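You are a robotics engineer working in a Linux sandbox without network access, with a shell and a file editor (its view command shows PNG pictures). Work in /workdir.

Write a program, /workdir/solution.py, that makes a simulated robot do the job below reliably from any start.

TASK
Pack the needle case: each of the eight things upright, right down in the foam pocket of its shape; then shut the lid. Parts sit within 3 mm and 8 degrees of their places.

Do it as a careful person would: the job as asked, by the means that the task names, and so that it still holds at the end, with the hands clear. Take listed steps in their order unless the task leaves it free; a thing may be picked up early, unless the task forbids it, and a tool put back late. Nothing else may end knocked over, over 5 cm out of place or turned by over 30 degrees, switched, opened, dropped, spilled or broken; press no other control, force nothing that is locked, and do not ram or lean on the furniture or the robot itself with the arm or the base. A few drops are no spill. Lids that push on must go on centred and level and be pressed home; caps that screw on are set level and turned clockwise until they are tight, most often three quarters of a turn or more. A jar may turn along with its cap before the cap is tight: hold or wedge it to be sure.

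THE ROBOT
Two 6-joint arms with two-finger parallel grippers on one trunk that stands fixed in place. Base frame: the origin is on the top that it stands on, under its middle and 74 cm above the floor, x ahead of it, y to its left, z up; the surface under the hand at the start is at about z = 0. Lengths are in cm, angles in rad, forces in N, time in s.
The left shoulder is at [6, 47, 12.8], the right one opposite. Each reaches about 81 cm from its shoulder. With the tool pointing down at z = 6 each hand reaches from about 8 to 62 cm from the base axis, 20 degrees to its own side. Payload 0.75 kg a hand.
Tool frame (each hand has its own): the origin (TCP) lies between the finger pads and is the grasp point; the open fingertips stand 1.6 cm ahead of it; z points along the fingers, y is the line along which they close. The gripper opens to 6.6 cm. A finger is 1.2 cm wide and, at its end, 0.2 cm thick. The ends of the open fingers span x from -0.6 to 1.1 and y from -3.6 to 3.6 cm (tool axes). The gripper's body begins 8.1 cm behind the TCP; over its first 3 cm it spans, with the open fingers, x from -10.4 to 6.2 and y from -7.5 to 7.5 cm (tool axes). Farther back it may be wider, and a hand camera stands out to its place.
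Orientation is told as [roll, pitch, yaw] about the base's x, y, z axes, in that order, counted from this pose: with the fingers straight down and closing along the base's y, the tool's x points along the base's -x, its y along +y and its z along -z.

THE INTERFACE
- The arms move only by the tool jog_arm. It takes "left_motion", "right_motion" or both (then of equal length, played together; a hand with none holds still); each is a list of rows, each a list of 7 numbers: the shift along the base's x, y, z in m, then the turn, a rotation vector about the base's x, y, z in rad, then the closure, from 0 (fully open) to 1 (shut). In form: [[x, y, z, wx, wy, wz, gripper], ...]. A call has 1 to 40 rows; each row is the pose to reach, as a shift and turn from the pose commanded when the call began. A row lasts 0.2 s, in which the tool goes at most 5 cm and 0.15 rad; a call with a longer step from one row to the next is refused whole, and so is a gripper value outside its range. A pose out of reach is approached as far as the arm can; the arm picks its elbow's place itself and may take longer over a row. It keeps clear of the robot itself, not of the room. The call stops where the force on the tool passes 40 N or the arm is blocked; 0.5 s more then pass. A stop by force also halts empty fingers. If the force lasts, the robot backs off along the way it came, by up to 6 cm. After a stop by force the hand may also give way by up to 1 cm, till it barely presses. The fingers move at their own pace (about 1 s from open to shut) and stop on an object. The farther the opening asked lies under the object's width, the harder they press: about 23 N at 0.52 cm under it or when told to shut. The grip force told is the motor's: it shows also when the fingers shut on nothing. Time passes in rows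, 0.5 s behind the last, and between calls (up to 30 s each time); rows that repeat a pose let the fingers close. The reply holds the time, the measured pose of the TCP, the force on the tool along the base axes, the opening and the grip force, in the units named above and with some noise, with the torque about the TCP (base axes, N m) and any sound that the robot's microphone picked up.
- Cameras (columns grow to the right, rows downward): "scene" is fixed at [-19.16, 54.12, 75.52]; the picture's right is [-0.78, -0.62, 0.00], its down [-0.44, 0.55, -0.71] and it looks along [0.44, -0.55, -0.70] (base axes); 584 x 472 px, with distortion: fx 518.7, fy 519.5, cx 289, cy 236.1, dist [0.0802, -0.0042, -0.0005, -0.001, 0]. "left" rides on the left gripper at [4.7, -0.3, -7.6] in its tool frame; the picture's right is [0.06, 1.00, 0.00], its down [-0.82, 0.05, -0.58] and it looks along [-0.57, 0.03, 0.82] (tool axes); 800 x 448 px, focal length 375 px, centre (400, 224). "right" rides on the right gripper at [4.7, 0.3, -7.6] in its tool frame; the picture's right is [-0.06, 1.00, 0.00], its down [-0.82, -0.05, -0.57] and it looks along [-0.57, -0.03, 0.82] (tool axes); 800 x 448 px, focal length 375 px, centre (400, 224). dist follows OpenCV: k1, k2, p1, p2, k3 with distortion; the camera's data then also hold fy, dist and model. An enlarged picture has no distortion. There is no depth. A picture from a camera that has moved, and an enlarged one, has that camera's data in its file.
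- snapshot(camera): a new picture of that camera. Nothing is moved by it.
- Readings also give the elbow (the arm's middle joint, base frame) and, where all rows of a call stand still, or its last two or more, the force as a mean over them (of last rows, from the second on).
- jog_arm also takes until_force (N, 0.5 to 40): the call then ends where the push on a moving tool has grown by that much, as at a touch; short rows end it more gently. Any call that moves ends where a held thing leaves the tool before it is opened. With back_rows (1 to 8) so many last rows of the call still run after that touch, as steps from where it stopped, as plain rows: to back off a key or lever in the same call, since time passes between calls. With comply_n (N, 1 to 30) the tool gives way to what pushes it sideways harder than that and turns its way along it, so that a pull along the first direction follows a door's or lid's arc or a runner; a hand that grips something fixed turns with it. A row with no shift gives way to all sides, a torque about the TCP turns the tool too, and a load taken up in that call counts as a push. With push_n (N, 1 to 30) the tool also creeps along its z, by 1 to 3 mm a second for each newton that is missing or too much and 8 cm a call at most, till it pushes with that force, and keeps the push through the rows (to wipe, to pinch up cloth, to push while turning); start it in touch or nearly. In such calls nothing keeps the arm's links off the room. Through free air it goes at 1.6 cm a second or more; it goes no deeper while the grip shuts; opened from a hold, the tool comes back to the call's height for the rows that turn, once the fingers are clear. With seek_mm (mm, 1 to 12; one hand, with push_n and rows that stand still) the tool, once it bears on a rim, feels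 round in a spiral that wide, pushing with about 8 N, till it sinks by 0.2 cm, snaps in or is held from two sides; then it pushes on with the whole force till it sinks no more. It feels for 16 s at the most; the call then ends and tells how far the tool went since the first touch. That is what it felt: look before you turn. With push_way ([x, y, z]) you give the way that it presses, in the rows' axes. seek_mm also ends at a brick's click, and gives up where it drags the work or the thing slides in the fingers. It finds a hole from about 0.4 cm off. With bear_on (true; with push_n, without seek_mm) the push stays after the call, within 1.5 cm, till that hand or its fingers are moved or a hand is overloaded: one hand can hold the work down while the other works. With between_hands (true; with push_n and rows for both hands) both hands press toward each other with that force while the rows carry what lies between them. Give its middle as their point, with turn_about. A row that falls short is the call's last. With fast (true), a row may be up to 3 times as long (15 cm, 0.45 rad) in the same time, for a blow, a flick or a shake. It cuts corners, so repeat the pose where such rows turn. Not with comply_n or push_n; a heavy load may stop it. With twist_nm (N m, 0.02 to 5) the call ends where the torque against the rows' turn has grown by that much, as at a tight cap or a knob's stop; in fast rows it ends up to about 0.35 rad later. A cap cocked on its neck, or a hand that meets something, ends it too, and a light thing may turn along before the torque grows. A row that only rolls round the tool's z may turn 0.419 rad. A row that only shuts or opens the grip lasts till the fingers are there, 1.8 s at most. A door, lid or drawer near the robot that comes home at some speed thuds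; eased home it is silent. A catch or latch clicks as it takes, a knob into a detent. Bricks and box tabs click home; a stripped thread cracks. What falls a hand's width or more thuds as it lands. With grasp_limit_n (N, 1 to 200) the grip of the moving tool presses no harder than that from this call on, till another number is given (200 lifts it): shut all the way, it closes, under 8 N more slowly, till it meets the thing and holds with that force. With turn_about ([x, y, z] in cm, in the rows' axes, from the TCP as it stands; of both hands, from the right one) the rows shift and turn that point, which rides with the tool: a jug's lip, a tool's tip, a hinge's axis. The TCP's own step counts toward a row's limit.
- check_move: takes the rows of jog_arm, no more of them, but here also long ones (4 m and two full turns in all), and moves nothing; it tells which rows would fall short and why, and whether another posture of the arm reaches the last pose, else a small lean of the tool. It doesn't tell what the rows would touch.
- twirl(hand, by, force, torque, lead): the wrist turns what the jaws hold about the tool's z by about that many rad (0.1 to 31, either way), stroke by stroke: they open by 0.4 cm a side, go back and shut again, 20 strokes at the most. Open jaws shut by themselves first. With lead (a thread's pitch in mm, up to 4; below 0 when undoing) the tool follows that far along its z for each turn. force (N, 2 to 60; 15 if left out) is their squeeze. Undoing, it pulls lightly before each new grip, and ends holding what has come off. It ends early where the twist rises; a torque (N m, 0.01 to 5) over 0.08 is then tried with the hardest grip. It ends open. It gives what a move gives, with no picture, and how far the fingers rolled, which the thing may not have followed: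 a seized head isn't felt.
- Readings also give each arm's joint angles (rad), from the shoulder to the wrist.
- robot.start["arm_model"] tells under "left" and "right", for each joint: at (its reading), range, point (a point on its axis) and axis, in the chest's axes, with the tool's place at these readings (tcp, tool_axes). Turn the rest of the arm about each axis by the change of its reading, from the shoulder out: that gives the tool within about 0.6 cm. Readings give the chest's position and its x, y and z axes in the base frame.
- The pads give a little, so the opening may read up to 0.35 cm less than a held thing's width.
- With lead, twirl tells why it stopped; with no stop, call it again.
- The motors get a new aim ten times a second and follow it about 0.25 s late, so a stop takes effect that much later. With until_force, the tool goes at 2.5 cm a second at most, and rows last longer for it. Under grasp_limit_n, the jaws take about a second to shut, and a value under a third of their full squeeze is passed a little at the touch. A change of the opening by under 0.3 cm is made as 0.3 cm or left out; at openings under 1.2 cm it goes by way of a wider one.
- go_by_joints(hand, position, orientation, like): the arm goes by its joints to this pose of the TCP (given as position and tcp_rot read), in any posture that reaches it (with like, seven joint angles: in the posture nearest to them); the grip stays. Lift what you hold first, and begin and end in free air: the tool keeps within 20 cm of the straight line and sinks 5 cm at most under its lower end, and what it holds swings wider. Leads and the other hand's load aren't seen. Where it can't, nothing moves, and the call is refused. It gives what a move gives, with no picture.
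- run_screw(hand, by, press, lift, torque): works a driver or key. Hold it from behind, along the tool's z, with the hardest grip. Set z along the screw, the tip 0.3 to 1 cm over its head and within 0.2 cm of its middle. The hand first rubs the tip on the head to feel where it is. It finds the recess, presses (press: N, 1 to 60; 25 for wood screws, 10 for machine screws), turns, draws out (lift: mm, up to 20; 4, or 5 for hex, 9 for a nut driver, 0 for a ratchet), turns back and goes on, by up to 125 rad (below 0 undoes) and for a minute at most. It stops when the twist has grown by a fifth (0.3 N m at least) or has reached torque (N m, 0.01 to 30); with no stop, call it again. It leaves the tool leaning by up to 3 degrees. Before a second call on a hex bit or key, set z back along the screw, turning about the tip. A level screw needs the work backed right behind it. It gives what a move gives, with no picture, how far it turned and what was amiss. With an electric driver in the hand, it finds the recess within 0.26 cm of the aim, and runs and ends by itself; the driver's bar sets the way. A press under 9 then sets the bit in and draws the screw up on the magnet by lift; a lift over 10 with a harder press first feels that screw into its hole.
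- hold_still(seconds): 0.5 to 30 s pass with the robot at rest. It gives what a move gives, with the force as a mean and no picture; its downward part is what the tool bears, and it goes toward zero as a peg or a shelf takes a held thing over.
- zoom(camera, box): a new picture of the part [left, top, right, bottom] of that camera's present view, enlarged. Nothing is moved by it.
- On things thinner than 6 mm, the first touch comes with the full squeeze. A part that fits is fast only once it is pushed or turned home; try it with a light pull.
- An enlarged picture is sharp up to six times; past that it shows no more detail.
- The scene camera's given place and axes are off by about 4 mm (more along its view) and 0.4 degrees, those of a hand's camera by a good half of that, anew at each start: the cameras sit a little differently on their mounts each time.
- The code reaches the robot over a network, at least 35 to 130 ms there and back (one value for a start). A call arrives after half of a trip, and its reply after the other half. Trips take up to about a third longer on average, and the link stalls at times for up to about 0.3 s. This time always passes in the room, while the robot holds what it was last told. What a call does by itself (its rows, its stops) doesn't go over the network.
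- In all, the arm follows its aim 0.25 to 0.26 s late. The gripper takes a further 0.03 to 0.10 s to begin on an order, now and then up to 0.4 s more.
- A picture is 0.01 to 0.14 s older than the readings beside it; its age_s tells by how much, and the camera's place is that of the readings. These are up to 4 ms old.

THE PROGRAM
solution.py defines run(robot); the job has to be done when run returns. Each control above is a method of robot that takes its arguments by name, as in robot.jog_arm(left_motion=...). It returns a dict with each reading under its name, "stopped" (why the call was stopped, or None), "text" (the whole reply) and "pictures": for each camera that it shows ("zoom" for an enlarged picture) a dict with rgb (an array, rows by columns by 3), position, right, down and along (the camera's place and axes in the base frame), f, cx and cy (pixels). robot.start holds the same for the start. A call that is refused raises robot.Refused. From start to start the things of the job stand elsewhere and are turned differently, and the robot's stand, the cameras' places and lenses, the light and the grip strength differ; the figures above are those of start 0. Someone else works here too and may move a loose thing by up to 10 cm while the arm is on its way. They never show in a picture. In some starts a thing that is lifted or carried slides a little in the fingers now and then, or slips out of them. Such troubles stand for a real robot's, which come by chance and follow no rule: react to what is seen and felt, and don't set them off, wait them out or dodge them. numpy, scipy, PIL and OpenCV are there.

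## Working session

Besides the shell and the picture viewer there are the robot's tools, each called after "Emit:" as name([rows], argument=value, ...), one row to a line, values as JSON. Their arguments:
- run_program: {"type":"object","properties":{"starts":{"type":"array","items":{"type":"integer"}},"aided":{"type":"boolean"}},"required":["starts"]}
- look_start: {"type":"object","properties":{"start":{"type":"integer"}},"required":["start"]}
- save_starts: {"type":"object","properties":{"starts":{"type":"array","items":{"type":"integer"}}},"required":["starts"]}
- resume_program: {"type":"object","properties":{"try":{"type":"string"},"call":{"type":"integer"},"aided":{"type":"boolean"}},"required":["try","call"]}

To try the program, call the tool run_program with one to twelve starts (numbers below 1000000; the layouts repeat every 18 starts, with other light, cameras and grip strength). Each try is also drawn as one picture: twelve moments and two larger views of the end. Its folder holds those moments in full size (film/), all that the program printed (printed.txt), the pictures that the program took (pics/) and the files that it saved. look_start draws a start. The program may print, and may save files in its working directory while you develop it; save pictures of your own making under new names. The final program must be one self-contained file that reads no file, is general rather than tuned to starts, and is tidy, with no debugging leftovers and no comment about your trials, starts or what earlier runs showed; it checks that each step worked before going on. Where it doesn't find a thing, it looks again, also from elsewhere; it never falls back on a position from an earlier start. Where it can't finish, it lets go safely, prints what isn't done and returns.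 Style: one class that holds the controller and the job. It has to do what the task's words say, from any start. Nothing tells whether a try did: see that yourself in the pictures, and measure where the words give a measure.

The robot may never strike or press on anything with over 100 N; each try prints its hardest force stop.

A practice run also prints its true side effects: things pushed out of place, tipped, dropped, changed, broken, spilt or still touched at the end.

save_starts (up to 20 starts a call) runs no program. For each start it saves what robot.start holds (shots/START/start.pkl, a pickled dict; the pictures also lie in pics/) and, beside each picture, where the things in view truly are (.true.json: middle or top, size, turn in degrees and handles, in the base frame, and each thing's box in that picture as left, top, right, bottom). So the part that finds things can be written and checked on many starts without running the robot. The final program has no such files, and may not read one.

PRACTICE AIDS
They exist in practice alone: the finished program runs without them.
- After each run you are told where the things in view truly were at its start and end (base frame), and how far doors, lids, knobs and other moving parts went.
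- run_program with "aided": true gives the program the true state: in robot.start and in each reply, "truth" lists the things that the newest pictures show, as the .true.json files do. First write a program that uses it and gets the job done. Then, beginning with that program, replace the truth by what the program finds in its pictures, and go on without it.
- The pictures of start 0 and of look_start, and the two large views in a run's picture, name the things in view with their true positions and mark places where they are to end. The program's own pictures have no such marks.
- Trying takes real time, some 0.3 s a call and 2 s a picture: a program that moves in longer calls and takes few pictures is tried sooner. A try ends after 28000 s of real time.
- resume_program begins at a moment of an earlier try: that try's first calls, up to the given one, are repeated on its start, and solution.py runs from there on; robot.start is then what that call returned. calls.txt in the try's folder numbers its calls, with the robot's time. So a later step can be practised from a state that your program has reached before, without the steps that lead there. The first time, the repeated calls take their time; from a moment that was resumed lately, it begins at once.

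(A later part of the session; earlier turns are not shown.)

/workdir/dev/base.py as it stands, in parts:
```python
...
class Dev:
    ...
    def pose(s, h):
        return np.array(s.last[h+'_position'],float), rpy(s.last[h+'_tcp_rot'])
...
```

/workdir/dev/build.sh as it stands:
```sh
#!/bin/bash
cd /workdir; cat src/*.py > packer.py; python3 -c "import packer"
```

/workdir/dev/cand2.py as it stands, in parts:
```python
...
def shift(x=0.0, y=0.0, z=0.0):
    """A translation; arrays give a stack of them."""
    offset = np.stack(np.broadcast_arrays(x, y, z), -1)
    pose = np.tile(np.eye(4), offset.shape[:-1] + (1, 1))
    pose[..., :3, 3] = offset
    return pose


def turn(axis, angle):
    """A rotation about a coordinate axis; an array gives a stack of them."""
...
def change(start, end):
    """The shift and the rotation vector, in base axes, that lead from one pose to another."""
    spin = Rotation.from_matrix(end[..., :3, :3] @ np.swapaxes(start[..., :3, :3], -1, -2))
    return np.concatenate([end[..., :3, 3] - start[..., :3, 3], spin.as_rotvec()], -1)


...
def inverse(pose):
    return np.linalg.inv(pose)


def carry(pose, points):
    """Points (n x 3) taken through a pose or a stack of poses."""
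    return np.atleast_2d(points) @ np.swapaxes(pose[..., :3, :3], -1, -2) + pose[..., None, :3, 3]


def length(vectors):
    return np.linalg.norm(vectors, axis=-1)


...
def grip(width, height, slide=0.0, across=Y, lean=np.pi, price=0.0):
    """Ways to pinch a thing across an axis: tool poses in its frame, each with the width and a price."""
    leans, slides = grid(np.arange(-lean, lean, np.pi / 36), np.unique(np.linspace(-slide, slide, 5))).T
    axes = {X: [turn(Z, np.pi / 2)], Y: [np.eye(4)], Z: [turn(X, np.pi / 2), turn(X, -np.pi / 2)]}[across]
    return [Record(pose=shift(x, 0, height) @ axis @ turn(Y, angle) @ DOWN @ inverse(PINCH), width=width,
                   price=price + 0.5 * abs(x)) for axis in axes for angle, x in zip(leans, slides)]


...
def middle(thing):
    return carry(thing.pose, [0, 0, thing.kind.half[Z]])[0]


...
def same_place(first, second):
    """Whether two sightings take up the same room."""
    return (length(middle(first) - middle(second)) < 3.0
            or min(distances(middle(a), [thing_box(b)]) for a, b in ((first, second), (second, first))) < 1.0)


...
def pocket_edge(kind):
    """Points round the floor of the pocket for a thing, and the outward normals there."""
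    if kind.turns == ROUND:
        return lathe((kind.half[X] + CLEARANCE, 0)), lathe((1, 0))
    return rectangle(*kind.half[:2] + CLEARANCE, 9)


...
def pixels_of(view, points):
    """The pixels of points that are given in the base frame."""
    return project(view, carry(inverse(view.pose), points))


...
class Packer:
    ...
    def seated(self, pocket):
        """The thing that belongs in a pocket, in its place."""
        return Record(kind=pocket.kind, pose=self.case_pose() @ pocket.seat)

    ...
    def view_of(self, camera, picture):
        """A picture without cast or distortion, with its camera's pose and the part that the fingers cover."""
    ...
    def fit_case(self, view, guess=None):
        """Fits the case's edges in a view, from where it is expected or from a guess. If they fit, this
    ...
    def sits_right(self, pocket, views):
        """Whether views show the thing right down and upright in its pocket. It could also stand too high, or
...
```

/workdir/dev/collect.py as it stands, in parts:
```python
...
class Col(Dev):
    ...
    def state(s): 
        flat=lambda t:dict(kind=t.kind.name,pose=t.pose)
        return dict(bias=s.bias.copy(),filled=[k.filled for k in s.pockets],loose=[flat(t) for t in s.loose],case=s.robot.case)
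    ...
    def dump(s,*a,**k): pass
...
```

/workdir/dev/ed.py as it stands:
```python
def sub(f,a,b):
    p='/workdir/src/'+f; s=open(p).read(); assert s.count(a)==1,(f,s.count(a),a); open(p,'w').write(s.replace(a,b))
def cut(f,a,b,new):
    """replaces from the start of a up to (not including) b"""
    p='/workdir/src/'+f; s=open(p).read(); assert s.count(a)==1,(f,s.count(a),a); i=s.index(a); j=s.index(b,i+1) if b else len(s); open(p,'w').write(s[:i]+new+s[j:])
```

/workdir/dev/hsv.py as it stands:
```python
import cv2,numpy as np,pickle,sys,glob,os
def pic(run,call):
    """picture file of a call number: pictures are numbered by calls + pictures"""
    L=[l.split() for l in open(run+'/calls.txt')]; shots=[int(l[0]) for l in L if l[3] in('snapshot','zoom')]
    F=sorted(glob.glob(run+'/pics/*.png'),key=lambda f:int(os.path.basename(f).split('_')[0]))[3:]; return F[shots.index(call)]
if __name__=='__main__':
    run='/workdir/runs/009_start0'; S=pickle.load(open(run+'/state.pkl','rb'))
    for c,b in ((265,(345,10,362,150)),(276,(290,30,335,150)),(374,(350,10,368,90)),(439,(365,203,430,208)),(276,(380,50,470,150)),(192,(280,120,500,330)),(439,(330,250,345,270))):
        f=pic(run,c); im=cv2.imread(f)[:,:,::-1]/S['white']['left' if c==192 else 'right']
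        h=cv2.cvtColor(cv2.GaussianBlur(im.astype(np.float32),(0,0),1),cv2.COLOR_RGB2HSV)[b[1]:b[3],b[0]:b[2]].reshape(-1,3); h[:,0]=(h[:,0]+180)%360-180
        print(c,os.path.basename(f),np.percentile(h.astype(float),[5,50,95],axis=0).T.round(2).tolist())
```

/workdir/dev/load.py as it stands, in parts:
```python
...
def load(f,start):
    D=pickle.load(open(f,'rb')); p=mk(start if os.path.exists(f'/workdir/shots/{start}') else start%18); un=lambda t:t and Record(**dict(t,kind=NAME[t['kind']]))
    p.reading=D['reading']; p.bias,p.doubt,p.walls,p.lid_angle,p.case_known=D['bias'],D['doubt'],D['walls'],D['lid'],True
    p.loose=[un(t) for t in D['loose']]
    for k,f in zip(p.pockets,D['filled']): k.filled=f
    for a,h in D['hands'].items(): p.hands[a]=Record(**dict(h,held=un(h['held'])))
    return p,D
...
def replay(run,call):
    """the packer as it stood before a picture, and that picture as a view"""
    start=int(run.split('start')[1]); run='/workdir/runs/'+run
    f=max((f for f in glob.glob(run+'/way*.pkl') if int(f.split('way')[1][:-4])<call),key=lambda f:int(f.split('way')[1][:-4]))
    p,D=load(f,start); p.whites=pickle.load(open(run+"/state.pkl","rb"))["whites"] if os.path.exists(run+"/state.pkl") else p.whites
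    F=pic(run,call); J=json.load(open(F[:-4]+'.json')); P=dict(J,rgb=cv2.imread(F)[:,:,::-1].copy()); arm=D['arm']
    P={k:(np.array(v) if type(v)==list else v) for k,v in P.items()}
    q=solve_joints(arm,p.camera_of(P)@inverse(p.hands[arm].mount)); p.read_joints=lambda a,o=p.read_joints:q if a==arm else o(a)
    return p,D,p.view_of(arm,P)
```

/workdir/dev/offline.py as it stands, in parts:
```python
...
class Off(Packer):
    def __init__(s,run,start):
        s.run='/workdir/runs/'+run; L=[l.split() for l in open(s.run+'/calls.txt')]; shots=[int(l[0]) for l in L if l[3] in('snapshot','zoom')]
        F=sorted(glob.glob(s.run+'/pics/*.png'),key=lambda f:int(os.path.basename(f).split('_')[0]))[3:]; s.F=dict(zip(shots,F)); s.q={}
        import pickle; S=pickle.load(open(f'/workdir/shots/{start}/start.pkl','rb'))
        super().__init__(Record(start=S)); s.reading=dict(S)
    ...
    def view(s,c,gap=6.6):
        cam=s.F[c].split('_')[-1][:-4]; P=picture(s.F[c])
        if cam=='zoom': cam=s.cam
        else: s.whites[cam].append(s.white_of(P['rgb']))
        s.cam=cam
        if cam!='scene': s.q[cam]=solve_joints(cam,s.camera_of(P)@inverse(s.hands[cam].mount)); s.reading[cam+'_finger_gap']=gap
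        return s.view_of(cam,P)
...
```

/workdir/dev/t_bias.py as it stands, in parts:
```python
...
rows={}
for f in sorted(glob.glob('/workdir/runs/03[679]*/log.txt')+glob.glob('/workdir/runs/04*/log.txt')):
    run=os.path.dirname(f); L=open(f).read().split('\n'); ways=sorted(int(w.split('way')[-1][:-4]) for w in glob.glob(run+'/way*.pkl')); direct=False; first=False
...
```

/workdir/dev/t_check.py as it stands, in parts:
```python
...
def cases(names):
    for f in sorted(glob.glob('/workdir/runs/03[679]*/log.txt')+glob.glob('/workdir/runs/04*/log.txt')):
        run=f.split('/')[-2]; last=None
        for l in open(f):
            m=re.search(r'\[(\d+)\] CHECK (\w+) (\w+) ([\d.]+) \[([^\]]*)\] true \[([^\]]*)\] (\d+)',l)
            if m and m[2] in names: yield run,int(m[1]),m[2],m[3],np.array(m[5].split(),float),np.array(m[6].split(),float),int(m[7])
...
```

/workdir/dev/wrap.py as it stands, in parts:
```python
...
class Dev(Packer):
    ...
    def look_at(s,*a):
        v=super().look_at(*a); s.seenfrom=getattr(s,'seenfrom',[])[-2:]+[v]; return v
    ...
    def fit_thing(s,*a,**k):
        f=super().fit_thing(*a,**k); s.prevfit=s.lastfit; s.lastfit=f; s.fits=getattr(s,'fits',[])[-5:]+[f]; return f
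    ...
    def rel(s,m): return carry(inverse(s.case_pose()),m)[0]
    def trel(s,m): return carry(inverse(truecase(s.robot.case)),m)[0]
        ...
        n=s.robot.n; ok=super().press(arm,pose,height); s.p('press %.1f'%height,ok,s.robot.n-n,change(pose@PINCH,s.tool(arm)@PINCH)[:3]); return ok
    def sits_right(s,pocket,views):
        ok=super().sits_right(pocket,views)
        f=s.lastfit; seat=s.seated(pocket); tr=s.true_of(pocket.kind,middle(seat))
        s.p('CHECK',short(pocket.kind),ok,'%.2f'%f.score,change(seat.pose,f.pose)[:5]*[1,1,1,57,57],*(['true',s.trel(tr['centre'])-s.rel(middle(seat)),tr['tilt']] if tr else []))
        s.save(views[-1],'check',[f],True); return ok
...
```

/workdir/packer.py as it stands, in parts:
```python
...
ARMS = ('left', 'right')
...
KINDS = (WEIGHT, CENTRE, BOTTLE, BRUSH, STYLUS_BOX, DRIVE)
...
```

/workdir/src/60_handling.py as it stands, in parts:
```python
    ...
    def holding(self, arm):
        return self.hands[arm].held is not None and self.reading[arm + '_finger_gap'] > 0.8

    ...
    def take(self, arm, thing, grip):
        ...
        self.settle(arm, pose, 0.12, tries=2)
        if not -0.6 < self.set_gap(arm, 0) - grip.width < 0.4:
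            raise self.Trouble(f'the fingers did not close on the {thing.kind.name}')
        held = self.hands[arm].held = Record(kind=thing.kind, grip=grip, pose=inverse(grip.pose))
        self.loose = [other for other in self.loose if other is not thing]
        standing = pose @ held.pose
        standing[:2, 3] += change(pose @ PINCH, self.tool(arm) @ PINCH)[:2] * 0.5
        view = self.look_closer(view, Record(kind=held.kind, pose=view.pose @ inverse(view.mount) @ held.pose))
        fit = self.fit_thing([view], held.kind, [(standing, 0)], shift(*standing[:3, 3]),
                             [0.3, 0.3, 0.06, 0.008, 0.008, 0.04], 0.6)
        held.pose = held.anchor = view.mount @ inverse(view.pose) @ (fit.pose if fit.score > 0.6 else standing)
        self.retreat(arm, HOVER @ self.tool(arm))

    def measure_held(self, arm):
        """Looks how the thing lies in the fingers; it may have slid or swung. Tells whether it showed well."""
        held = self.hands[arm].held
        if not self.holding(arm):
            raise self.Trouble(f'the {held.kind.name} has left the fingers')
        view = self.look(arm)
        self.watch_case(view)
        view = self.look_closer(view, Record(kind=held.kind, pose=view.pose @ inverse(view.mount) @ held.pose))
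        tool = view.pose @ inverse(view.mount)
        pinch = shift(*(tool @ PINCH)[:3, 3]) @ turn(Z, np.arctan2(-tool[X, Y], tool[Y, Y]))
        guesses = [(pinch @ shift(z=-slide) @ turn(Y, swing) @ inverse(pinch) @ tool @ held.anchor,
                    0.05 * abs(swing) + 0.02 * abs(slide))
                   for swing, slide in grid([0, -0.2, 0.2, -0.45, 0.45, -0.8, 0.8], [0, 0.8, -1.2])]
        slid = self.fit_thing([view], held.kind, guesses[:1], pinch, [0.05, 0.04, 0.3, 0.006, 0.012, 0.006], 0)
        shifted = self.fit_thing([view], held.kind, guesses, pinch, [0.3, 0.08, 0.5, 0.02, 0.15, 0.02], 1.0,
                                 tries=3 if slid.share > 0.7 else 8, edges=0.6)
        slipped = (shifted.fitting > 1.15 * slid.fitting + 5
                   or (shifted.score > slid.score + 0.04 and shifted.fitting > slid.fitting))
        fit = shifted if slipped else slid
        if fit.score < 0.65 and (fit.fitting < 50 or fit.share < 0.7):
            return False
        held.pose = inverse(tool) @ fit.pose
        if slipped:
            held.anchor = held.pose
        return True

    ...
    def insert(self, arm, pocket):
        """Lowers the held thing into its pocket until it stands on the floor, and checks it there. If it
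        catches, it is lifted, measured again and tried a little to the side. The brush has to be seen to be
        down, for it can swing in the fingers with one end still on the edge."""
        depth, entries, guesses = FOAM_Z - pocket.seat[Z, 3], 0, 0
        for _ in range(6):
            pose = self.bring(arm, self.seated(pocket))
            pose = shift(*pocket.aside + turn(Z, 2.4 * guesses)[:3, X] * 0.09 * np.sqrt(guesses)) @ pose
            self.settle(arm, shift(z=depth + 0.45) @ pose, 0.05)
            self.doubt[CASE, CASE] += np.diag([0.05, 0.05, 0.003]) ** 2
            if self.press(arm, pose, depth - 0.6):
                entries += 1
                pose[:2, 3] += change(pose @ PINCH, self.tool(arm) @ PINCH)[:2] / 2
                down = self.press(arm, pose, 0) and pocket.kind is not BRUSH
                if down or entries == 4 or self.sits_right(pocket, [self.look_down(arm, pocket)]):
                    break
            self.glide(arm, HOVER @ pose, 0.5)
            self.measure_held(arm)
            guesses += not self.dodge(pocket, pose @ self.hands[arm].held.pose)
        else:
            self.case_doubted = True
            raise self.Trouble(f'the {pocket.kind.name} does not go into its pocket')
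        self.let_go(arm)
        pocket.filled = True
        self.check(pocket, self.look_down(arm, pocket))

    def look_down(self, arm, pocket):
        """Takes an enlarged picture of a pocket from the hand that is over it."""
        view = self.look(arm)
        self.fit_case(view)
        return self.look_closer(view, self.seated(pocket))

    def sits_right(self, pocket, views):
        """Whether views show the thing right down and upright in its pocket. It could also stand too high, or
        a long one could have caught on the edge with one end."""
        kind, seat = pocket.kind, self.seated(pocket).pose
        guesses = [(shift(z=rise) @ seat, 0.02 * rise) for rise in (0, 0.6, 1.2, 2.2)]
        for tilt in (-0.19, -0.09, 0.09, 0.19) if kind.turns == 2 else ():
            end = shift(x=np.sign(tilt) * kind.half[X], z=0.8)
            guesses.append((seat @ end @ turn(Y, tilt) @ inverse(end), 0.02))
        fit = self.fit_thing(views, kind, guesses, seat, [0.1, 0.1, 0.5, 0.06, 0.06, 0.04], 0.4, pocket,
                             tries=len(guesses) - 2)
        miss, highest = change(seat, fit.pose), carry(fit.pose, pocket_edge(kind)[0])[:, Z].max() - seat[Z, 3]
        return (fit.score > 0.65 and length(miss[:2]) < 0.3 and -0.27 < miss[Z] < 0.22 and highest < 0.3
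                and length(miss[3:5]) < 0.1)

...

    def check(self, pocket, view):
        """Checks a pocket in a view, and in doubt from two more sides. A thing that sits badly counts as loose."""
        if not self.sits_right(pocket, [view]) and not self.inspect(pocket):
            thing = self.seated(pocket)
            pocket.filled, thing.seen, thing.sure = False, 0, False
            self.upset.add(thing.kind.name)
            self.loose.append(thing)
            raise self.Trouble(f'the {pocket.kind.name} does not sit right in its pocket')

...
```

```bash
cd /workdir/dev && cat > bench.py <<'E'
from offline import *
import pickle,time
NAME={k.name:k for k in KINDS}
def short(n): return n.split()[-1]
def truecase(T):
    c=[t for t in T if t['name']=='needle case'][0]; return shift(*c['centre'][:2])@turn(Z,np.radians(c['yaw']))@shift(0,1.4)
def runs(pat='05[2-9]'):
    for f in sorted(glob.glob(f'/workdir/runs/{pat}*/recs.pkl')):
        run=f.split('/')[-2]; D=pickle.load(open(f,'rb')); p=Off(run,0); p.case_known=True
        for a in ARMS: p.hands[a].mount=D['mounts'][a]
        yield run,p,D['recs']
def setup(p,r):
    p.bias=r['bias']; p.loose=[Record(kind=NAME[t['kind']],pose=t['pose']) for t in r['loose']]
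    for k,f in zip(p.pockets,r['filled']): k.filled=f
    V=r['view']; p.cam=V['camera']; p.whites[p.cam]=[V['white']]; v=p.view(V['n'],V['gap']); v.pose=V['pose']; v.n=V['n']; return v
def miss(p,r):
    t=r['truth']
    if not t: return np.full(3,np.nan),-1
    k=p.pockets[r['pocket']]; return carry(inverse(truecase(r['case'])),t['centre'])[0]-carry(k.seat,[0,0,k.kind.half[Z]])[0],t['tilt']
def spy(p):
    F=[]; o=p.fit_thing; p.fit_thing=lambda *a,**k:(F.append(o(*a,**k)),F[-1])[1]; return F
E
cat > b_check.py <<'E'
from bench import *
part=int(sys.argv[1]); out=[]
for j,(run,p,R) in enumerate(runs()):
    if j%2!=part: continue
    F=spy(p); prev=None
    for r in R:
        if r['what']!='check' or (len(sys.argv)>2 and short(r['kind']) not in sys.argv[2]): continue
        v=setup(p,r); k=p.pockets[r['pocket']]; m,tilt=miss(p,r); bad=bool(abs(m[2])>.15 or tilt>4); seat=p.seated(k).pose
        way=carry(inverse(seat),v.pose[:3,3])[0]; way/=length(way)
        for V,st in [([v],r['stage'])]+([([prev,v],'pair')] if r['stage'] in('at1','at3') else []):
            t=time.time(); ok=p.sits_right(k,V); f=F[-1]
            out.append(dict(run=run,n=v.n,kind=short(r['kind']),stage=st,bad=bad,ok=bool(ok),score=f.score,share=f.share,fitting=f.fitting,seen=f.seen,d=change(seat,f.pose),m=m,tilt=tilt,way=way,t=time.time()-t))
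        prev=v
pickle.dump(out,open(f'/workdir/v/check{part}.pkl','wb'))
E
cat > b_show.py <<'E'
import pickle,numpy as np,collections,sys
np.set_printoptions(precision=2,suppress=True,linewidth=200)
O=sum((pickle.load(open(f'/workdir/v/check{i}.pkl','rb')) for i in (0,1)),[]); O=[o for o in O if o['tilt']>=0]
g=lambda o:o['stage'] if o['stage'] in('pair','down','holding') else 'at'
C=collections.Counter((g(o),o['bad'],o['ok']) for o in O)
for s in('holding','down','at','pair'): print(s,'good ok/alarm',C[s,False,True],C[s,False,False],' bad missed/caught',C[s,True,True],C[s,True,False])
print('time %.2f'%np.mean([o['t'] for o in O]))
for k in sorted({o['kind'] for o in O}):
    for s in('holding','down','at','pair'):
        G=np.array([[o['score'],o['share']] for o in O if o['kind']==k and g(o)==s and not o['bad']])
        if len(G) and len(sys.argv)>1: print(k,s,len(G),'score',np.percentile(G[:,0],[0,10,50]),'share',np.percentile(G[:,1],[0,10,50]))
for o in sorted(O,key=lambda o:o['bad']):
    if o['bad']==o['ok']: print('MISSED' if o['bad'] else 'alarm ',o['run'][:3]+o['run'][9:],o['n'],o['kind'],o['stage'],'%.2f %.2f %d seen %.2f'%(o['score'],o['share'],o['fitting'],o['seen']),o['d'][:5]*[1,1,1,57,57],'true',o['m'],o['tilt'],'way',o['way'])
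E
export OMP_NUM_THREADS=1 OPENBLAS_NUM_THREADS=1; time (python3 b_check.py 0 & python3 b_check.py 1; wait); python3 b_show.py 1
```

```text
holding good ok/alarm 9 0  bad missed/caught 2 13
down good ok/alarm 75 0  bad missed/caught 3 18
at good ok/alarm 250 3  bad missed/caught 4 79
pair good ok/alarm 89 0  bad missed/caught 2 29
time 0.08
bottle down 9 score [0.83 0.89 0.93] share [0.84 0.88 0.95]
bottle at 27 score [0.91 0.92 0.93] share [0.86 0.88 0.93]
bottle pair 9 score [0.92 0.92 0.93] share [0.5  0.58 0.87]
box down 18 score [0.75 0.76 0.89] share [0.81 0.94 0.99]
box at 54 score [0.62 0.78 0.91] share [0.74 0.96 0.98]
box pair 18 score [0.73 0.78 0.89] share [0.63 0.73 0.93]
brush holding 2 score [0.78 0.78 0.78] share [0.73 0.73 0.74]
brush down 6 score [0.87 0.88 0.93] share [0.87 0.91 0.96]
brush at 30 score [0.91 0.92 0.95] share [0.9  0.94 0.97]
brush pair 12 score [0.91 0.93 0.94] share [0.74 0.82 0.95]
centre down 22 score [0.88 0.92 0.94] share [0.89 0.94 0.97]
centre at 66 score [0.89 0.91 0.94] share [0.9  0.93 0.96]
centre pair 22 score [0.89 0.91 0.93] share [0.52 0.59 0.91]
drive holding 7 score [0.66 0.77 0.86] share [0.58 0.65 0.76]
drive down 8 score [0.89 0.9  0.93] share [0.79 0.79 0.9 ]
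drive at 40 score [0.64 0.88 0.92] share [0.88 0.92 0.97]
drive pair 16 score [0.87 0.89 0.92] share [0.51 0.67 0.88]
weight down 12 score [0.72 0.79 0.95] share [0.77 0.8  0.97]
weight at 36 score [0.83 0.91 0.96] share [0.91 0.95 0.98]
weight pair 12 score [0.89 0.9  0.96] share [0.73 0.85 0.95]
alarm  0522100 213 box at1 0.62 0.98 112 seen 0.90 [-0.02 -0.08 -0.04  0.2   0.26] true [ 0.06 -0.01  0.  ] 0 way [ 0.64 -0.26  0.73]
alarm  0522101 304 box at1 0.63 0.74 88 seen 1.00 [-0.02  0.08  0.06 -1.3   1.66] true [-0.06 -0.06  0.  ] 0 way [-0.65  0.21  0.73]
alarm  0523015 428 drive final 0.64 0.95 58 seen 1.00 [-0.04  0.03 -0.03 -0.87  0.16] true [ 0.1 -0.   0. ] 0 way [-0.16  0.69  0.7 ]
MISSED 0522102 221 centre down 0.91 0.17 19 seen 0.75 [ 0.03 -0.03  0.18 -0.18 -0.68] true [-0.07 -0.14  0.6 ] 25 way [-0.45 -0.47  0.76]
MISSED 0522102 430 centre final 0.91 0.31 26 seen 1.00 [-0.08 -0.02  0.21  0.37 -0.26] true [-0.06 -0.04  0.6 ] 25 way [ 0.25 -0.69  0.68]
MISSED 0522104 189 brush holding 0.80 0.73 62 seen 0.74 [ 0.02 -0.01  0.21  0.43  0.14] true [-0.08  0.13  0.2 ] 0 way [0.58 0.02 0.81]
MISSED 0522104 253 box pair 0.78 0.28 68 seen 0.97 [-0.05  0.02  0.02 -2.1  -1.24] true [ 0.12 -0.07  0.6 ] 38 way [0.24 0.59 0.77]
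MISSED 0522106 75 drive down 0.96 0.29 30 seen 0.94 [-0.02  0.05  0.06 -2.96 -1.23] true [-0.09  0.47  1.2 ] 30 way [0.36 0.01 0.93]
MISSED 0522106 79 drive at0 0.80 0.20 12 seen 1.00 [ 0.01  0.02  0.04 -0.82  0.41] true [-0.09  0.47  1.2 ] 30 way [0.2  0.66 0.73]
MISSED 0522108 295 bottle down 0.72 0.32 28 seen 0.91 [-0.05  0.   -0.19  1.63 -1.62] true [1.77 1.07 1.4 ] 90 way [ 0.19 -0.19  0.96]
MISSED 0522101 430 centre at1 0.87 0.57 47 seen 1.00 [ 0.17 -0.12  0.06  0.69  2.99] true [-1.12 -0.41  1.  ] 0 way [-0.55 -0.44  0.71]
MISSED 0522101 430 centre pair 0.77 0.37 58 seen 1.00 [ 0.28 -0.02  0.19  0.07  2.61] true [-1.12 -0.41  1.  ] 0 way [-0.55 -0.44  0.71]
MISSED 0522105 322 brush at0 0.89 0.65 42 seen 0.94 [-0.08  0.08  0.09 -1.09  1.41] true [ 0.76 -0.02  0.8 ] 12 way [-0.7  -0.13  0.7 ]
MISSED 0522109 440 brush holding 0.80 0.68 56 seen 0.54 [-0.03  0.01  0.14  1.97  0.54] true [0.01 0.11 0.2 ] 2 way [-0.46  0.04  0.89]
real	0m36.612s
user	1m9.745s
sys	0m0.971s
```

```bash
cd /workdir/dev && cat > b_old.py <<'E'
from load import *
import re,packer
out=[]
for j,f in enumerate(sorted(glob.glob('/workdir/runs/03[5-9]*/log.txt')+glob.glob('/workdir/runs/04*/log.txt'))):
    if j%2!=int(sys.argv[1]): continue
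    run=f.split('/')[-2]; L=[l.split() for l in open('/workdir/runs/'+run+'/calls.txt')]; T=open(f).read()
    if not os.path.exists('/workdir/runs/'+run+'/state.pkl'): continue
    for m in re.finditer(r'\[(\d+)\] CHECK (\w+) (\w+) ([\d.]+) \[([^\]]*)\] true \[([^\]]*)\] (\d+)',T):
        n,name,tr,tilt=int(m[1]),m[2],np.array(m[6].split(),float),int(m[7])
        try: p,D,v=replay(run,n-1)
        except Exception as e: continue
        arm=D['arm']; h=p.hands[arm]; p.reading=dict(p.reading); down=bool(h.held)
        p.reading[arm+'_finger_gap']=h.held.grip.width+.8 if h.held else 6.6; h.held=None
        def view(c):
            F=pic('/workdir/runs/'+run,c); J=json.load(open(F[:-4]+'.json')); P={a:(np.array(b) if type(b)==list else b) for a,b in J.items()}; P['rgb']=cv2.imread(F)[:,:,::-1].copy(); return p.view_of(arm,P)
        z=view(n); k=min([k for k in p.pockets if k.kind.name.endswith(name)],key=lambda k:length(pixels_of(z,middle(p.seated(k)))[0]-[400,224])); k.filled=True
        p.loose=[t for t in p.loose if not same_place(t,p.seated(k))]
        p.fit_case(view(n-1)); z=view(n); o=p.fit_thing; F=[]; p.fit_thing=lambda *a,**kw:(F.append(o(*a,**kw)),F[-1])[1]
        ok=p.sits_right(k,[z] if len(sys.argv)<3 else z); g=F[-1]; seat=p.seated(k).pose; way=carry(inverse(seat),z.pose[:3,3])[0]; way/=length(way)
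        out.append(dict(run=run,n=n,kind=name,stage='down' if down else 'at',bad=bool(abs(tr[2])>.15 or tilt>4),ok=bool(ok),score=g.score,share=g.share,fitting=g.fitting,seen=g.seen,d=change(seat,g.pose),m=tr,tilt=tilt,way=way,t=0))
pickle.dump(out,open(f'/workdir/v/check{sys.argv[1]}.pkl','wb'))
E
export OMP_NUM_THREADS=1 OPENBLAS_NUM_THREADS=1; time (python3 b_old.py 0 & python3 b_old.py 1; wait); python3 b_show.py 1; python3 - <<'E'
import pickle,numpy as np
O=sum((pickle.load(open(f'/workdir/v/check{i}.pkl','rb')) for i in (0,1)),[])
print(len({o['run'] for o in O}),'runs')
for o in O:
    if not o['bad'] and o['share']<.78: print(o['run'],o['n'],o['kind'],o['stage'],o['ok'],'%.2f %.2f %d'%(o['score'],o['share'],o['fitting']))
E
```

```text
holding good ok/alarm 0 0  bad missed/caught 0 0
down good ok/alarm 409 10  bad missed/caught 3 35
at good ok/alarm 471 2  bad missed/caught 0 6
pair good ok/alarm 0 0  bad missed/caught 0 0
time 0.00
bottle down 51 score [0.76 0.88 0.93] share [0.85 0.88 0.94]
bottle at 59 score [0.91 0.92 0.93] share [0.84 0.87 0.94]
box down 101 score [0.63 0.86 0.9 ] share [0.33 0.96 0.99]
box at 117 score [0.6  0.87 0.91] share [0.93 0.96 0.99]
brush down 63 score [0.6  0.73 0.91] share [0.51 0.74 0.89]
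brush at 57 score [0.85 0.91 0.95] share [0.85 0.93 0.97]
centre down 102 score [0.83 0.91 0.94] share [0.87 0.93 0.98]
centre at 118 score [0.89 0.9  0.93] share [0.77 0.93 0.96]
drive down 51 score [0.77 0.89 0.93] share [0.55 0.81 0.88]
drive at 59 score [0.83 0.87 0.93] share [0.87 0.89 0.97]
weight down 51 score [0.73 0.89 0.94] share [0.62 0.9  0.97]
weight at 63 score [0.88 0.92 0.97] share [0.75 0.94 0.98]
alarm  0362002 362 drive down 0.94 0.93 88 seen 0.87 [-0.1   0.2  -0.11  5.82  1.38] true [0.06 0.2  0.  ] 0 way [-0.28 -0.04  0.96]
alarm  0392029 215 box down 0.63 0.33 49 seen 0.83 [ 0.06  0.01  0.16 -1.17  6.41] true [-0.04  0.04  0.  ] 0 way [0.9  0.01 0.43]
alarm  0402019 308 box at 0.60 0.99 121 seen 1.00 [ 0.    0.02  0.01 -0.17  0.18] true [ 0.06 -0.01  0.  ] 0 way [-0.6   0.37  0.71]
alarm  0432026 411 drive down 0.94 0.90 81 seen 0.83 [ 0.17  0.07 -0.06  1.36 -6.8 ] true [ 0.12 -0.03  0.  ] 0 way [-0.35 -0.03  0.94]
alarm  0442024 842 weight at 0.93 0.75 49 seen 1.00 [ 0.03 -0.06  0.32  0.41  0.42] true [-0.12 -0.    0.05] 0 way [ 0.68 -0.14  0.72]
alarm  0362005 75 weight down 0.93 0.62 39 seen 0.52 [ 0.06 -0.12  0.33  0.67 -1.11] true [-0.05  0.19  0.05] 0 way [ 0.19 -0.26  0.95]
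alarm  0462031 462 brush down 0.61 0.74 73 seen 0.90 [-0.02 -0.05  0.1   1.88 -0.97] true [-0.06 -0.05  0.1 ] 1 way [ 0.4  -0.04  0.92]
alarm  0462031 478 brush down 0.61 0.78 77 seen 0.90 [-0.02 -0.02  0.11  0.6  -0.94] true [-0.06 -0.05  0.1 ] 1 way [ 0.4  -0.02  0.92]
alarm  0462031 494 brush down 0.60 0.74 73 seen 0.90 [-0.06 -0.02  0.05  0.08 -0.77] true [-0.04  0.05  0.  ] 0 way [ 0.4  -0.03  0.91]
alarm  0462046 155 drive down 0.90 0.93 67 seen 0.66 [0.01 0.08 0.11 5.6  0.75] true [0.07 0.02 0.  ] 0 way [0.61 0.02 0.79]
alarm  0462046 325 brush down 0.62 0.76 73 seen 0.84 [-0.05  0.04  0.07 -1.59  1.  ] true [-0.04  0.13  0.1 ] 1 way [-0.43  0.02  0.9 ]
alarm  0462046 340 brush down 0.60 0.74 72 seen 0.85 [-0.05  0.01  0.   -0.47  0.34] true [-0.04  0.13  0.  ] 0 way [-0.46  0.01  0.89]
MISSED 0462043 280 brush down 0.86 0.80 80 seen 0.91 [ 0.03 -0.03  0.07 -0.17  1.59] true [ 0.08 -0.11  0.2 ] 2 way [-0.38  0.02  0.93]
MISSED 0462045 125 brush down 0.88 0.78 73 seen 0.81 [ 0.02  0.02  0.22 -0.18  0.63] true [-0.08  0.07  0.2 ] 0 way [0.37 0.   0.93]
MISSED 0462044 514 drive down 0.92 0.32 30 seen 1.00 [-0.01 -0.02 -0.02  0.28 -0.27] true [0.05 0.1  1.1 ] 28 way [0.5  0.03 0.87]
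51 runs
037_start2014 286 box down True 0.80 0.61 96
039_start2029 215 box down False 0.63 0.33 49
043_start2024 340 drive down True 0.93 0.55 48
044_start2024 830 brush down True 0.77 0.51 42
044_start2024 834 brush down True 0.89 0.77 67
044_start2024 842 weight at False 0.93 0.75 49
044_start2032 184 brush down True 0.88 0.72 71
044_start2032 276 box down True 0.82 0.35 32
046_start2024 132 brush down True 0.88 0.71 57
048_start3015 276 brush down True 0.85 0.77 77
036_start2005 75 weight down False 0.93 0.62 39
039_start2034 73 drive down True 0.93 0.70 66
040_start2020 337 centre at True 0.93 0.77 64
044_start2028 244 brush down True 0.73 0.67 64
044_start2033 499 brush down True 0.89 0.59 54
046_start2031 462 brush down False 0.61 0.74 73
046_start2031 478 brush down False 0.61 0.78 77
046_start2031 494 brush down False 0.60 0.74 73
046_start2046 325 brush down False 0.62 0.76 73
046_start2046 340 brush down False 0.60 0.74 72
real	3m9.984s
user	5m48.073s
sys	0m3.327s
```

```bash
cd /workdir && python3 - <<'E'
import sys; sys.path.insert(0,'dev')
from ed import *
cut('60_handling.py','    def sits_right(self, pocket, views):','    def check(self, pocket, view):','''    def sits_right(self, pocket, view):
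        """Whether a view shows the thing right down and upright in its pocket, with most of its edges where
        they should be. It could also stand too high, or a long one could have caught on the edge with one end."""
        kind, seat = pocket.kind, self.seated(pocket).pose
        guesses = [(shift(z=rise) @ seat, 0.02 * rise) for rise in (0, 0.6, 1.2, 2.2)]
        for tilt in (-0.19, -0.09, 0.09, 0.19) if kind.turns == 2 else ():
            end = shift(x=np.sign(tilt) * kind.half[X], z=0.8)
            guesses.append((seat @ end @ turn(Y, tilt) @ inverse(end), 0.02))
        fit = self.fit_thing([view], kind, guesses, seat, [0.1, 0.1, 0.5, 0.06, 0.06, 0.04], 0.4, pocket,
                             tries=len(guesses) - 2)
        miss, highest = change(seat, fit.pose), carry(fit.pose, pocket_edge(kind)[0])[:, Z].max() - seat[Z, 3]
        return (fit.score > 0.55 and fit.share > (0.5 if self.holding(view.camera) else 0.7)
                and length(miss[:2]) < 0.3 and -0.27 < miss[Z] < 0.22 and highest < 0.3 and length(miss[3:5]) < 0.1)

    def inspect(self, pocket):
        """Whether the thing sits right, by the first two of some views from different sides that agree."""
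        views, verdicts = [], []
        while max(verdicts.count(True), verdicts.count(False)) < 2:
            views.append(self.look_at(self.seated(pocket), views))
            verdicts.append(self.sits_right(pocket, views[-1]))
        return verdicts[-1]

''')
sub('60_handling.py','''in doubt from two more sides. A thing''','''in doubt from other sides. A thing''')
sub('60_handling.py','''not self.sits_right(pocket, [view]) and''','''not self.sits_right(pocket, view) and''')
sub('60_handling.py','''self.sits_right(pocket, [self.look_down(arm, pocket)])''','''self.sits_right(pocket, self.look_down(arm, pocket))''')
sub('60_handling.py','''        fit = self.fit_thing([view], held.kind, [(standing, 0)], shift(*standing[:3, 3]),
                             [0.3, 0.3, 0.06, 0.008, 0.008, 0.04], 0.6)
        held.pose = held.anchor = view.mount @ inverse(view.pose) @ (fit.pose if fit.score > 0.6 else standing)
''','''        held.pose = held.anchor = view.mount @ inverse(view.pose) @ self.fit_gripped(view, held.kind, standing)
''')
sub('60_handling.py','''    def measure_held(self, arm):''','''    def fit_gripped(self, view, kind, standing):
        """Where a thing stands that has just been gripped. The fingers centre it only across their gap."""
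        along = np.cross((view.pose @ inverse(view.mount))[:3, Y], [0, 0, 1])
        guesses = [(shift(*step * along) @ standing, 0.03 * abs(step)) for step in np.arange(-2.0, 2.1, 0.5)]
        fit = self.fit_thing([view], kind, guesses, shift(*standing[:3, 3]), [0.3, 0.3, 0.06, 0.008, 0.008, 0.04],
                             0.4, tries=len(guesses), edges=0.6)
        return fit.pose if fit.score > 0.6 or fit.share > 0.7 else standing

    def measure_held(self, arm):''')
s=open('dev/wrap.py').read()
s=s.replace("def sits_right(s,pocket,views):\n        ok=super().sits_right(pocket,views)","def sits_right(s,pocket,view):\n        ok=super().sits_right(pocket,view); views=[view]").replace("ok,'%.2f'%f.score,change(seat.pose,f.pose)[:5]*[1,1,1,57,57],*(['true',s.trel(tr['centre'])-s.rel(middle(seat)),tr['tilt']] if tr else []))","ok,'%.2f'%f.score,change(seat.pose,f.pose)[:5]*[1,1,1,57,57],*(['true',s.trel(tr['centre'])-s.rel(middle(seat)),tr['tilt']] if tr else []),'share %.2f'%f.share)")
open('dev/wrap.py','w').write(s)
s=open('dev/b_check.py').read()
s=s.replace("for V,st in [([v],r['stage'])]+([([prev,v],'pair')] if r['stage'] in('at1','at3') else []):","p.holding=lambda a:r['stage']=='holding'\n        for V,st in [(v,r['stage'])]:")
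open('dev/b_check.py','w').write(s)
E
bash dev/build.sh; cd dev; cat > b_take.py <<'E'
from bench import *
part=int(sys.argv[1]); res=[]
for j,(run,p,R) in enumerate(runs()):
    if j%2!=part: continue
    F=spy(p)
    for r in R:
        if r['what']!='take': continue
        v=setup(p,r); kind=NAME[r['kind']]; H=shift(z=kind.half[Z]); along=np.cross((v.pose@inverse(v.mount))[:3,Y],[0,0,1]); row=[]
        t=time.time()
        for e in (0,-1.6,-.8,.8,1.6):
            g=shift(*e*along)@r['guess']; new=p.fit_gripped(v,kind,g); f=F[-1]
            if e==0: ref=new; q=(f.score,f.share)
            old=p.fit_thing([v],kind,[(g,0)],shift(*g[:3,3]),[0.3, 0.3, 0.06, 0.008, 0.008, 0.04],.6).pose
            row.append([length(change(r['fit']@H,x@H)[:3]) for x in(new,old)])
        row=np.array(row); res.append(row)
        if row[:,0].max()>.15 or q[1]<.7: print(run,v.n,short(r['kind']),'%.2f %.2f'%q,'new',row[:,0],'old',row[:,1],'%.1f'%(time.time()-t))
res=np.array(res); print(len(res),'bad new/old',(res>.2).sum(0).T)
E
export OMP_NUM_THREADS=1 OPENBLAS_NUM_THREADS=1; (python3 b_check.py 0 & python3 b_check.py 1; wait); python3 b_show.py;  (python3 b_take.py 0 & python3 b_take.py 1; wait)
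```

```text
holding good ok/alarm 9 0  bad missed/caught 2 13
down good ok/alarm 75 0  bad missed/caught 0 21
at good ok/alarm 253 0  bad missed/caught 0 83
pair good ok/alarm 0 0  bad missed/caught 0 0
time 0.07
MISSED 0522104 189 brush holding 0.80 0.73 62 seen 0.74 [ 0.02 -0.01  0.21  0.43  0.14] true [-0.08  0.13  0.2 ] 0 way [0.58 0.02 0.81]
MISSED 0522109 440 brush holding 0.80 0.68 56 seen 0.54 [-0.03  0.01  0.14  1.97  0.54] true [0.01 0.11 0.2 ] 2 way [-0.46  0.04  0.89]
052_start2101 439 bottle 0.84 0.60 new [0.   0.03 0.01 0.02 0.04] old [0.   1.29 0.03 0.11 0.91] 1.3
052_start2103 110 drive 0.90 0.69 new [0.   0.02 0.02 0.02 0.02] old [0.   1.49 0.02 0.02 1.45] 0.9
052_start2105 60 bottle 0.84 0.64 new [0.   0.01 0.   0.01 0.  ] old [0.   1.19 0.28 0.01 1.15] 1.4
052_start2105 103 centre 0.90 0.69 new [0.   0.   0.01 0.   0.  ] old [0.   1.37 0.01 0.26 1.68] 1.1
052_start2105 349 weight 0.83 0.60 new [0.   0.02 0.04 0.01 0.  ] old [0.   1.54 0.03 0.18 1.17] 0.9
052_start2107 242 bottle 0.88 0.68 new [0.   0.01 0.   0.01 0.  ] old [0.   1.33 0.01 0.01 1.05] 1.2
052_start2109 262 centre 0.83 0.62 new [0.   0.01 0.   0.   0.01] old [0.   1.35 0.01 0.06 1.74] 1.0
052_start2109 343 drive 0.92 0.61 new [0.   0.   0.   0.01 0.  ] old [0.   1.56 0.81 0.79 1.13] 0.7
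052_start3015 328 brush 0.81 0.66 new [0.   0.04 0.02 0.02 0.04] old [0.   1.62 0.78 0.47 1.26] 1.0
54 bad new/old [[ 0  0  0  0  0]
 [ 0 54 26 13 52]]
052_start2100 58 drive 0.90 0.65 new [0.   0.01 0.   0.   0.  ] old [0.   1.49 0.71 0.07 1.25] 0.9
052_start2100 343 centre 0.90 0.70 new [0. 0. 0. 0. 0.] old [0.   1.62 0.26 0.   1.35] 0.9
052_start2102 123 bottle 0.87 0.68 new [0.   0.01 0.02 0.01 0.01] old [0.   1.38 0.02 0.01 1.01] 1.5
052_start2106 182 bottle 0.89 0.63 new [0.   0.01 0.01 0.01 0.  ] old [0.   1.32 0.01 0.01 0.92] 1.2
052_start2108 247 centre 0.80 0.55 new [0.   0.01 0.   0.   0.  ] old [0.   1.41 0.01 0.06 1.18] 1.0
052_start2108 317 weight 0.59 0.60 new [0.07 1.6  0.8  0.81 1.61] old [0.   1.76 0.01 0.26 1.52] 0.9
052_start2110 346 centre 0.87 0.64 new [0.   0.02 0.03 0.01 0.03] old [0.   1.53 0.03 0.07 1.48] 1.0
54 bad new/old [[ 0  1  1  1  1]
 [ 0 54 23 14 54]]
```

```bash
cd /workdir && bash dev/build.sh && cp packer.py solution.py && wc -l packer.py src/*.py && awk 'length>120' src/*.py | head; ls dev; ls runs | tail -8
```

```text
  1830 packer.py
   351 src/00_head.py
   121 src/10_pictures.py
   254 src/20_motion.py
   259 src/30_seeing.py
   305 src/40_things.py
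   112 src/50_plan.py
   235 src/60_handling.py
   114 src/70_lid.py
    79 src/90_run.py
  3660 total
D.pkl
G.pkl
__pycache__
b_check.py
b_old.py
b_show.py
b_take.py
base.py
bench.py
bias.py
build.sh
cand1.py
cand2.py
checks.py
collect.py
crop.py
drop.py
ed.py
fallback_v1.py
faults.py
faults2.py
finals.py
geom.py
hsv.py
kin.py
l1.py
lid.py
load.py
m1.py
m2.py
m3.py
m4.py
m5.py
m6.py
m7.py
m8.py
odd.py
offline.py
p1.py
packer_old.py
push.py
shape.py
sheet.py
src_v1
t1.py
t10.py
t11.py
t12.py
t13.py
t2.py
t3.py
t4.py
t5.py
t6.py
t7.py
t8.py
t9.py
t_3015.py
t_3015b.py
t_3015c.py
t_3015d.py
t_bias.py
t_check.py
t_moved.py
t_swing.py
walls.py
whole.py
wrap.py
zooms.py
052_start2104
052_start2105
052_start2106
052_start2107
052_start2108
052_start2109
052_start2110
052_start3015
```

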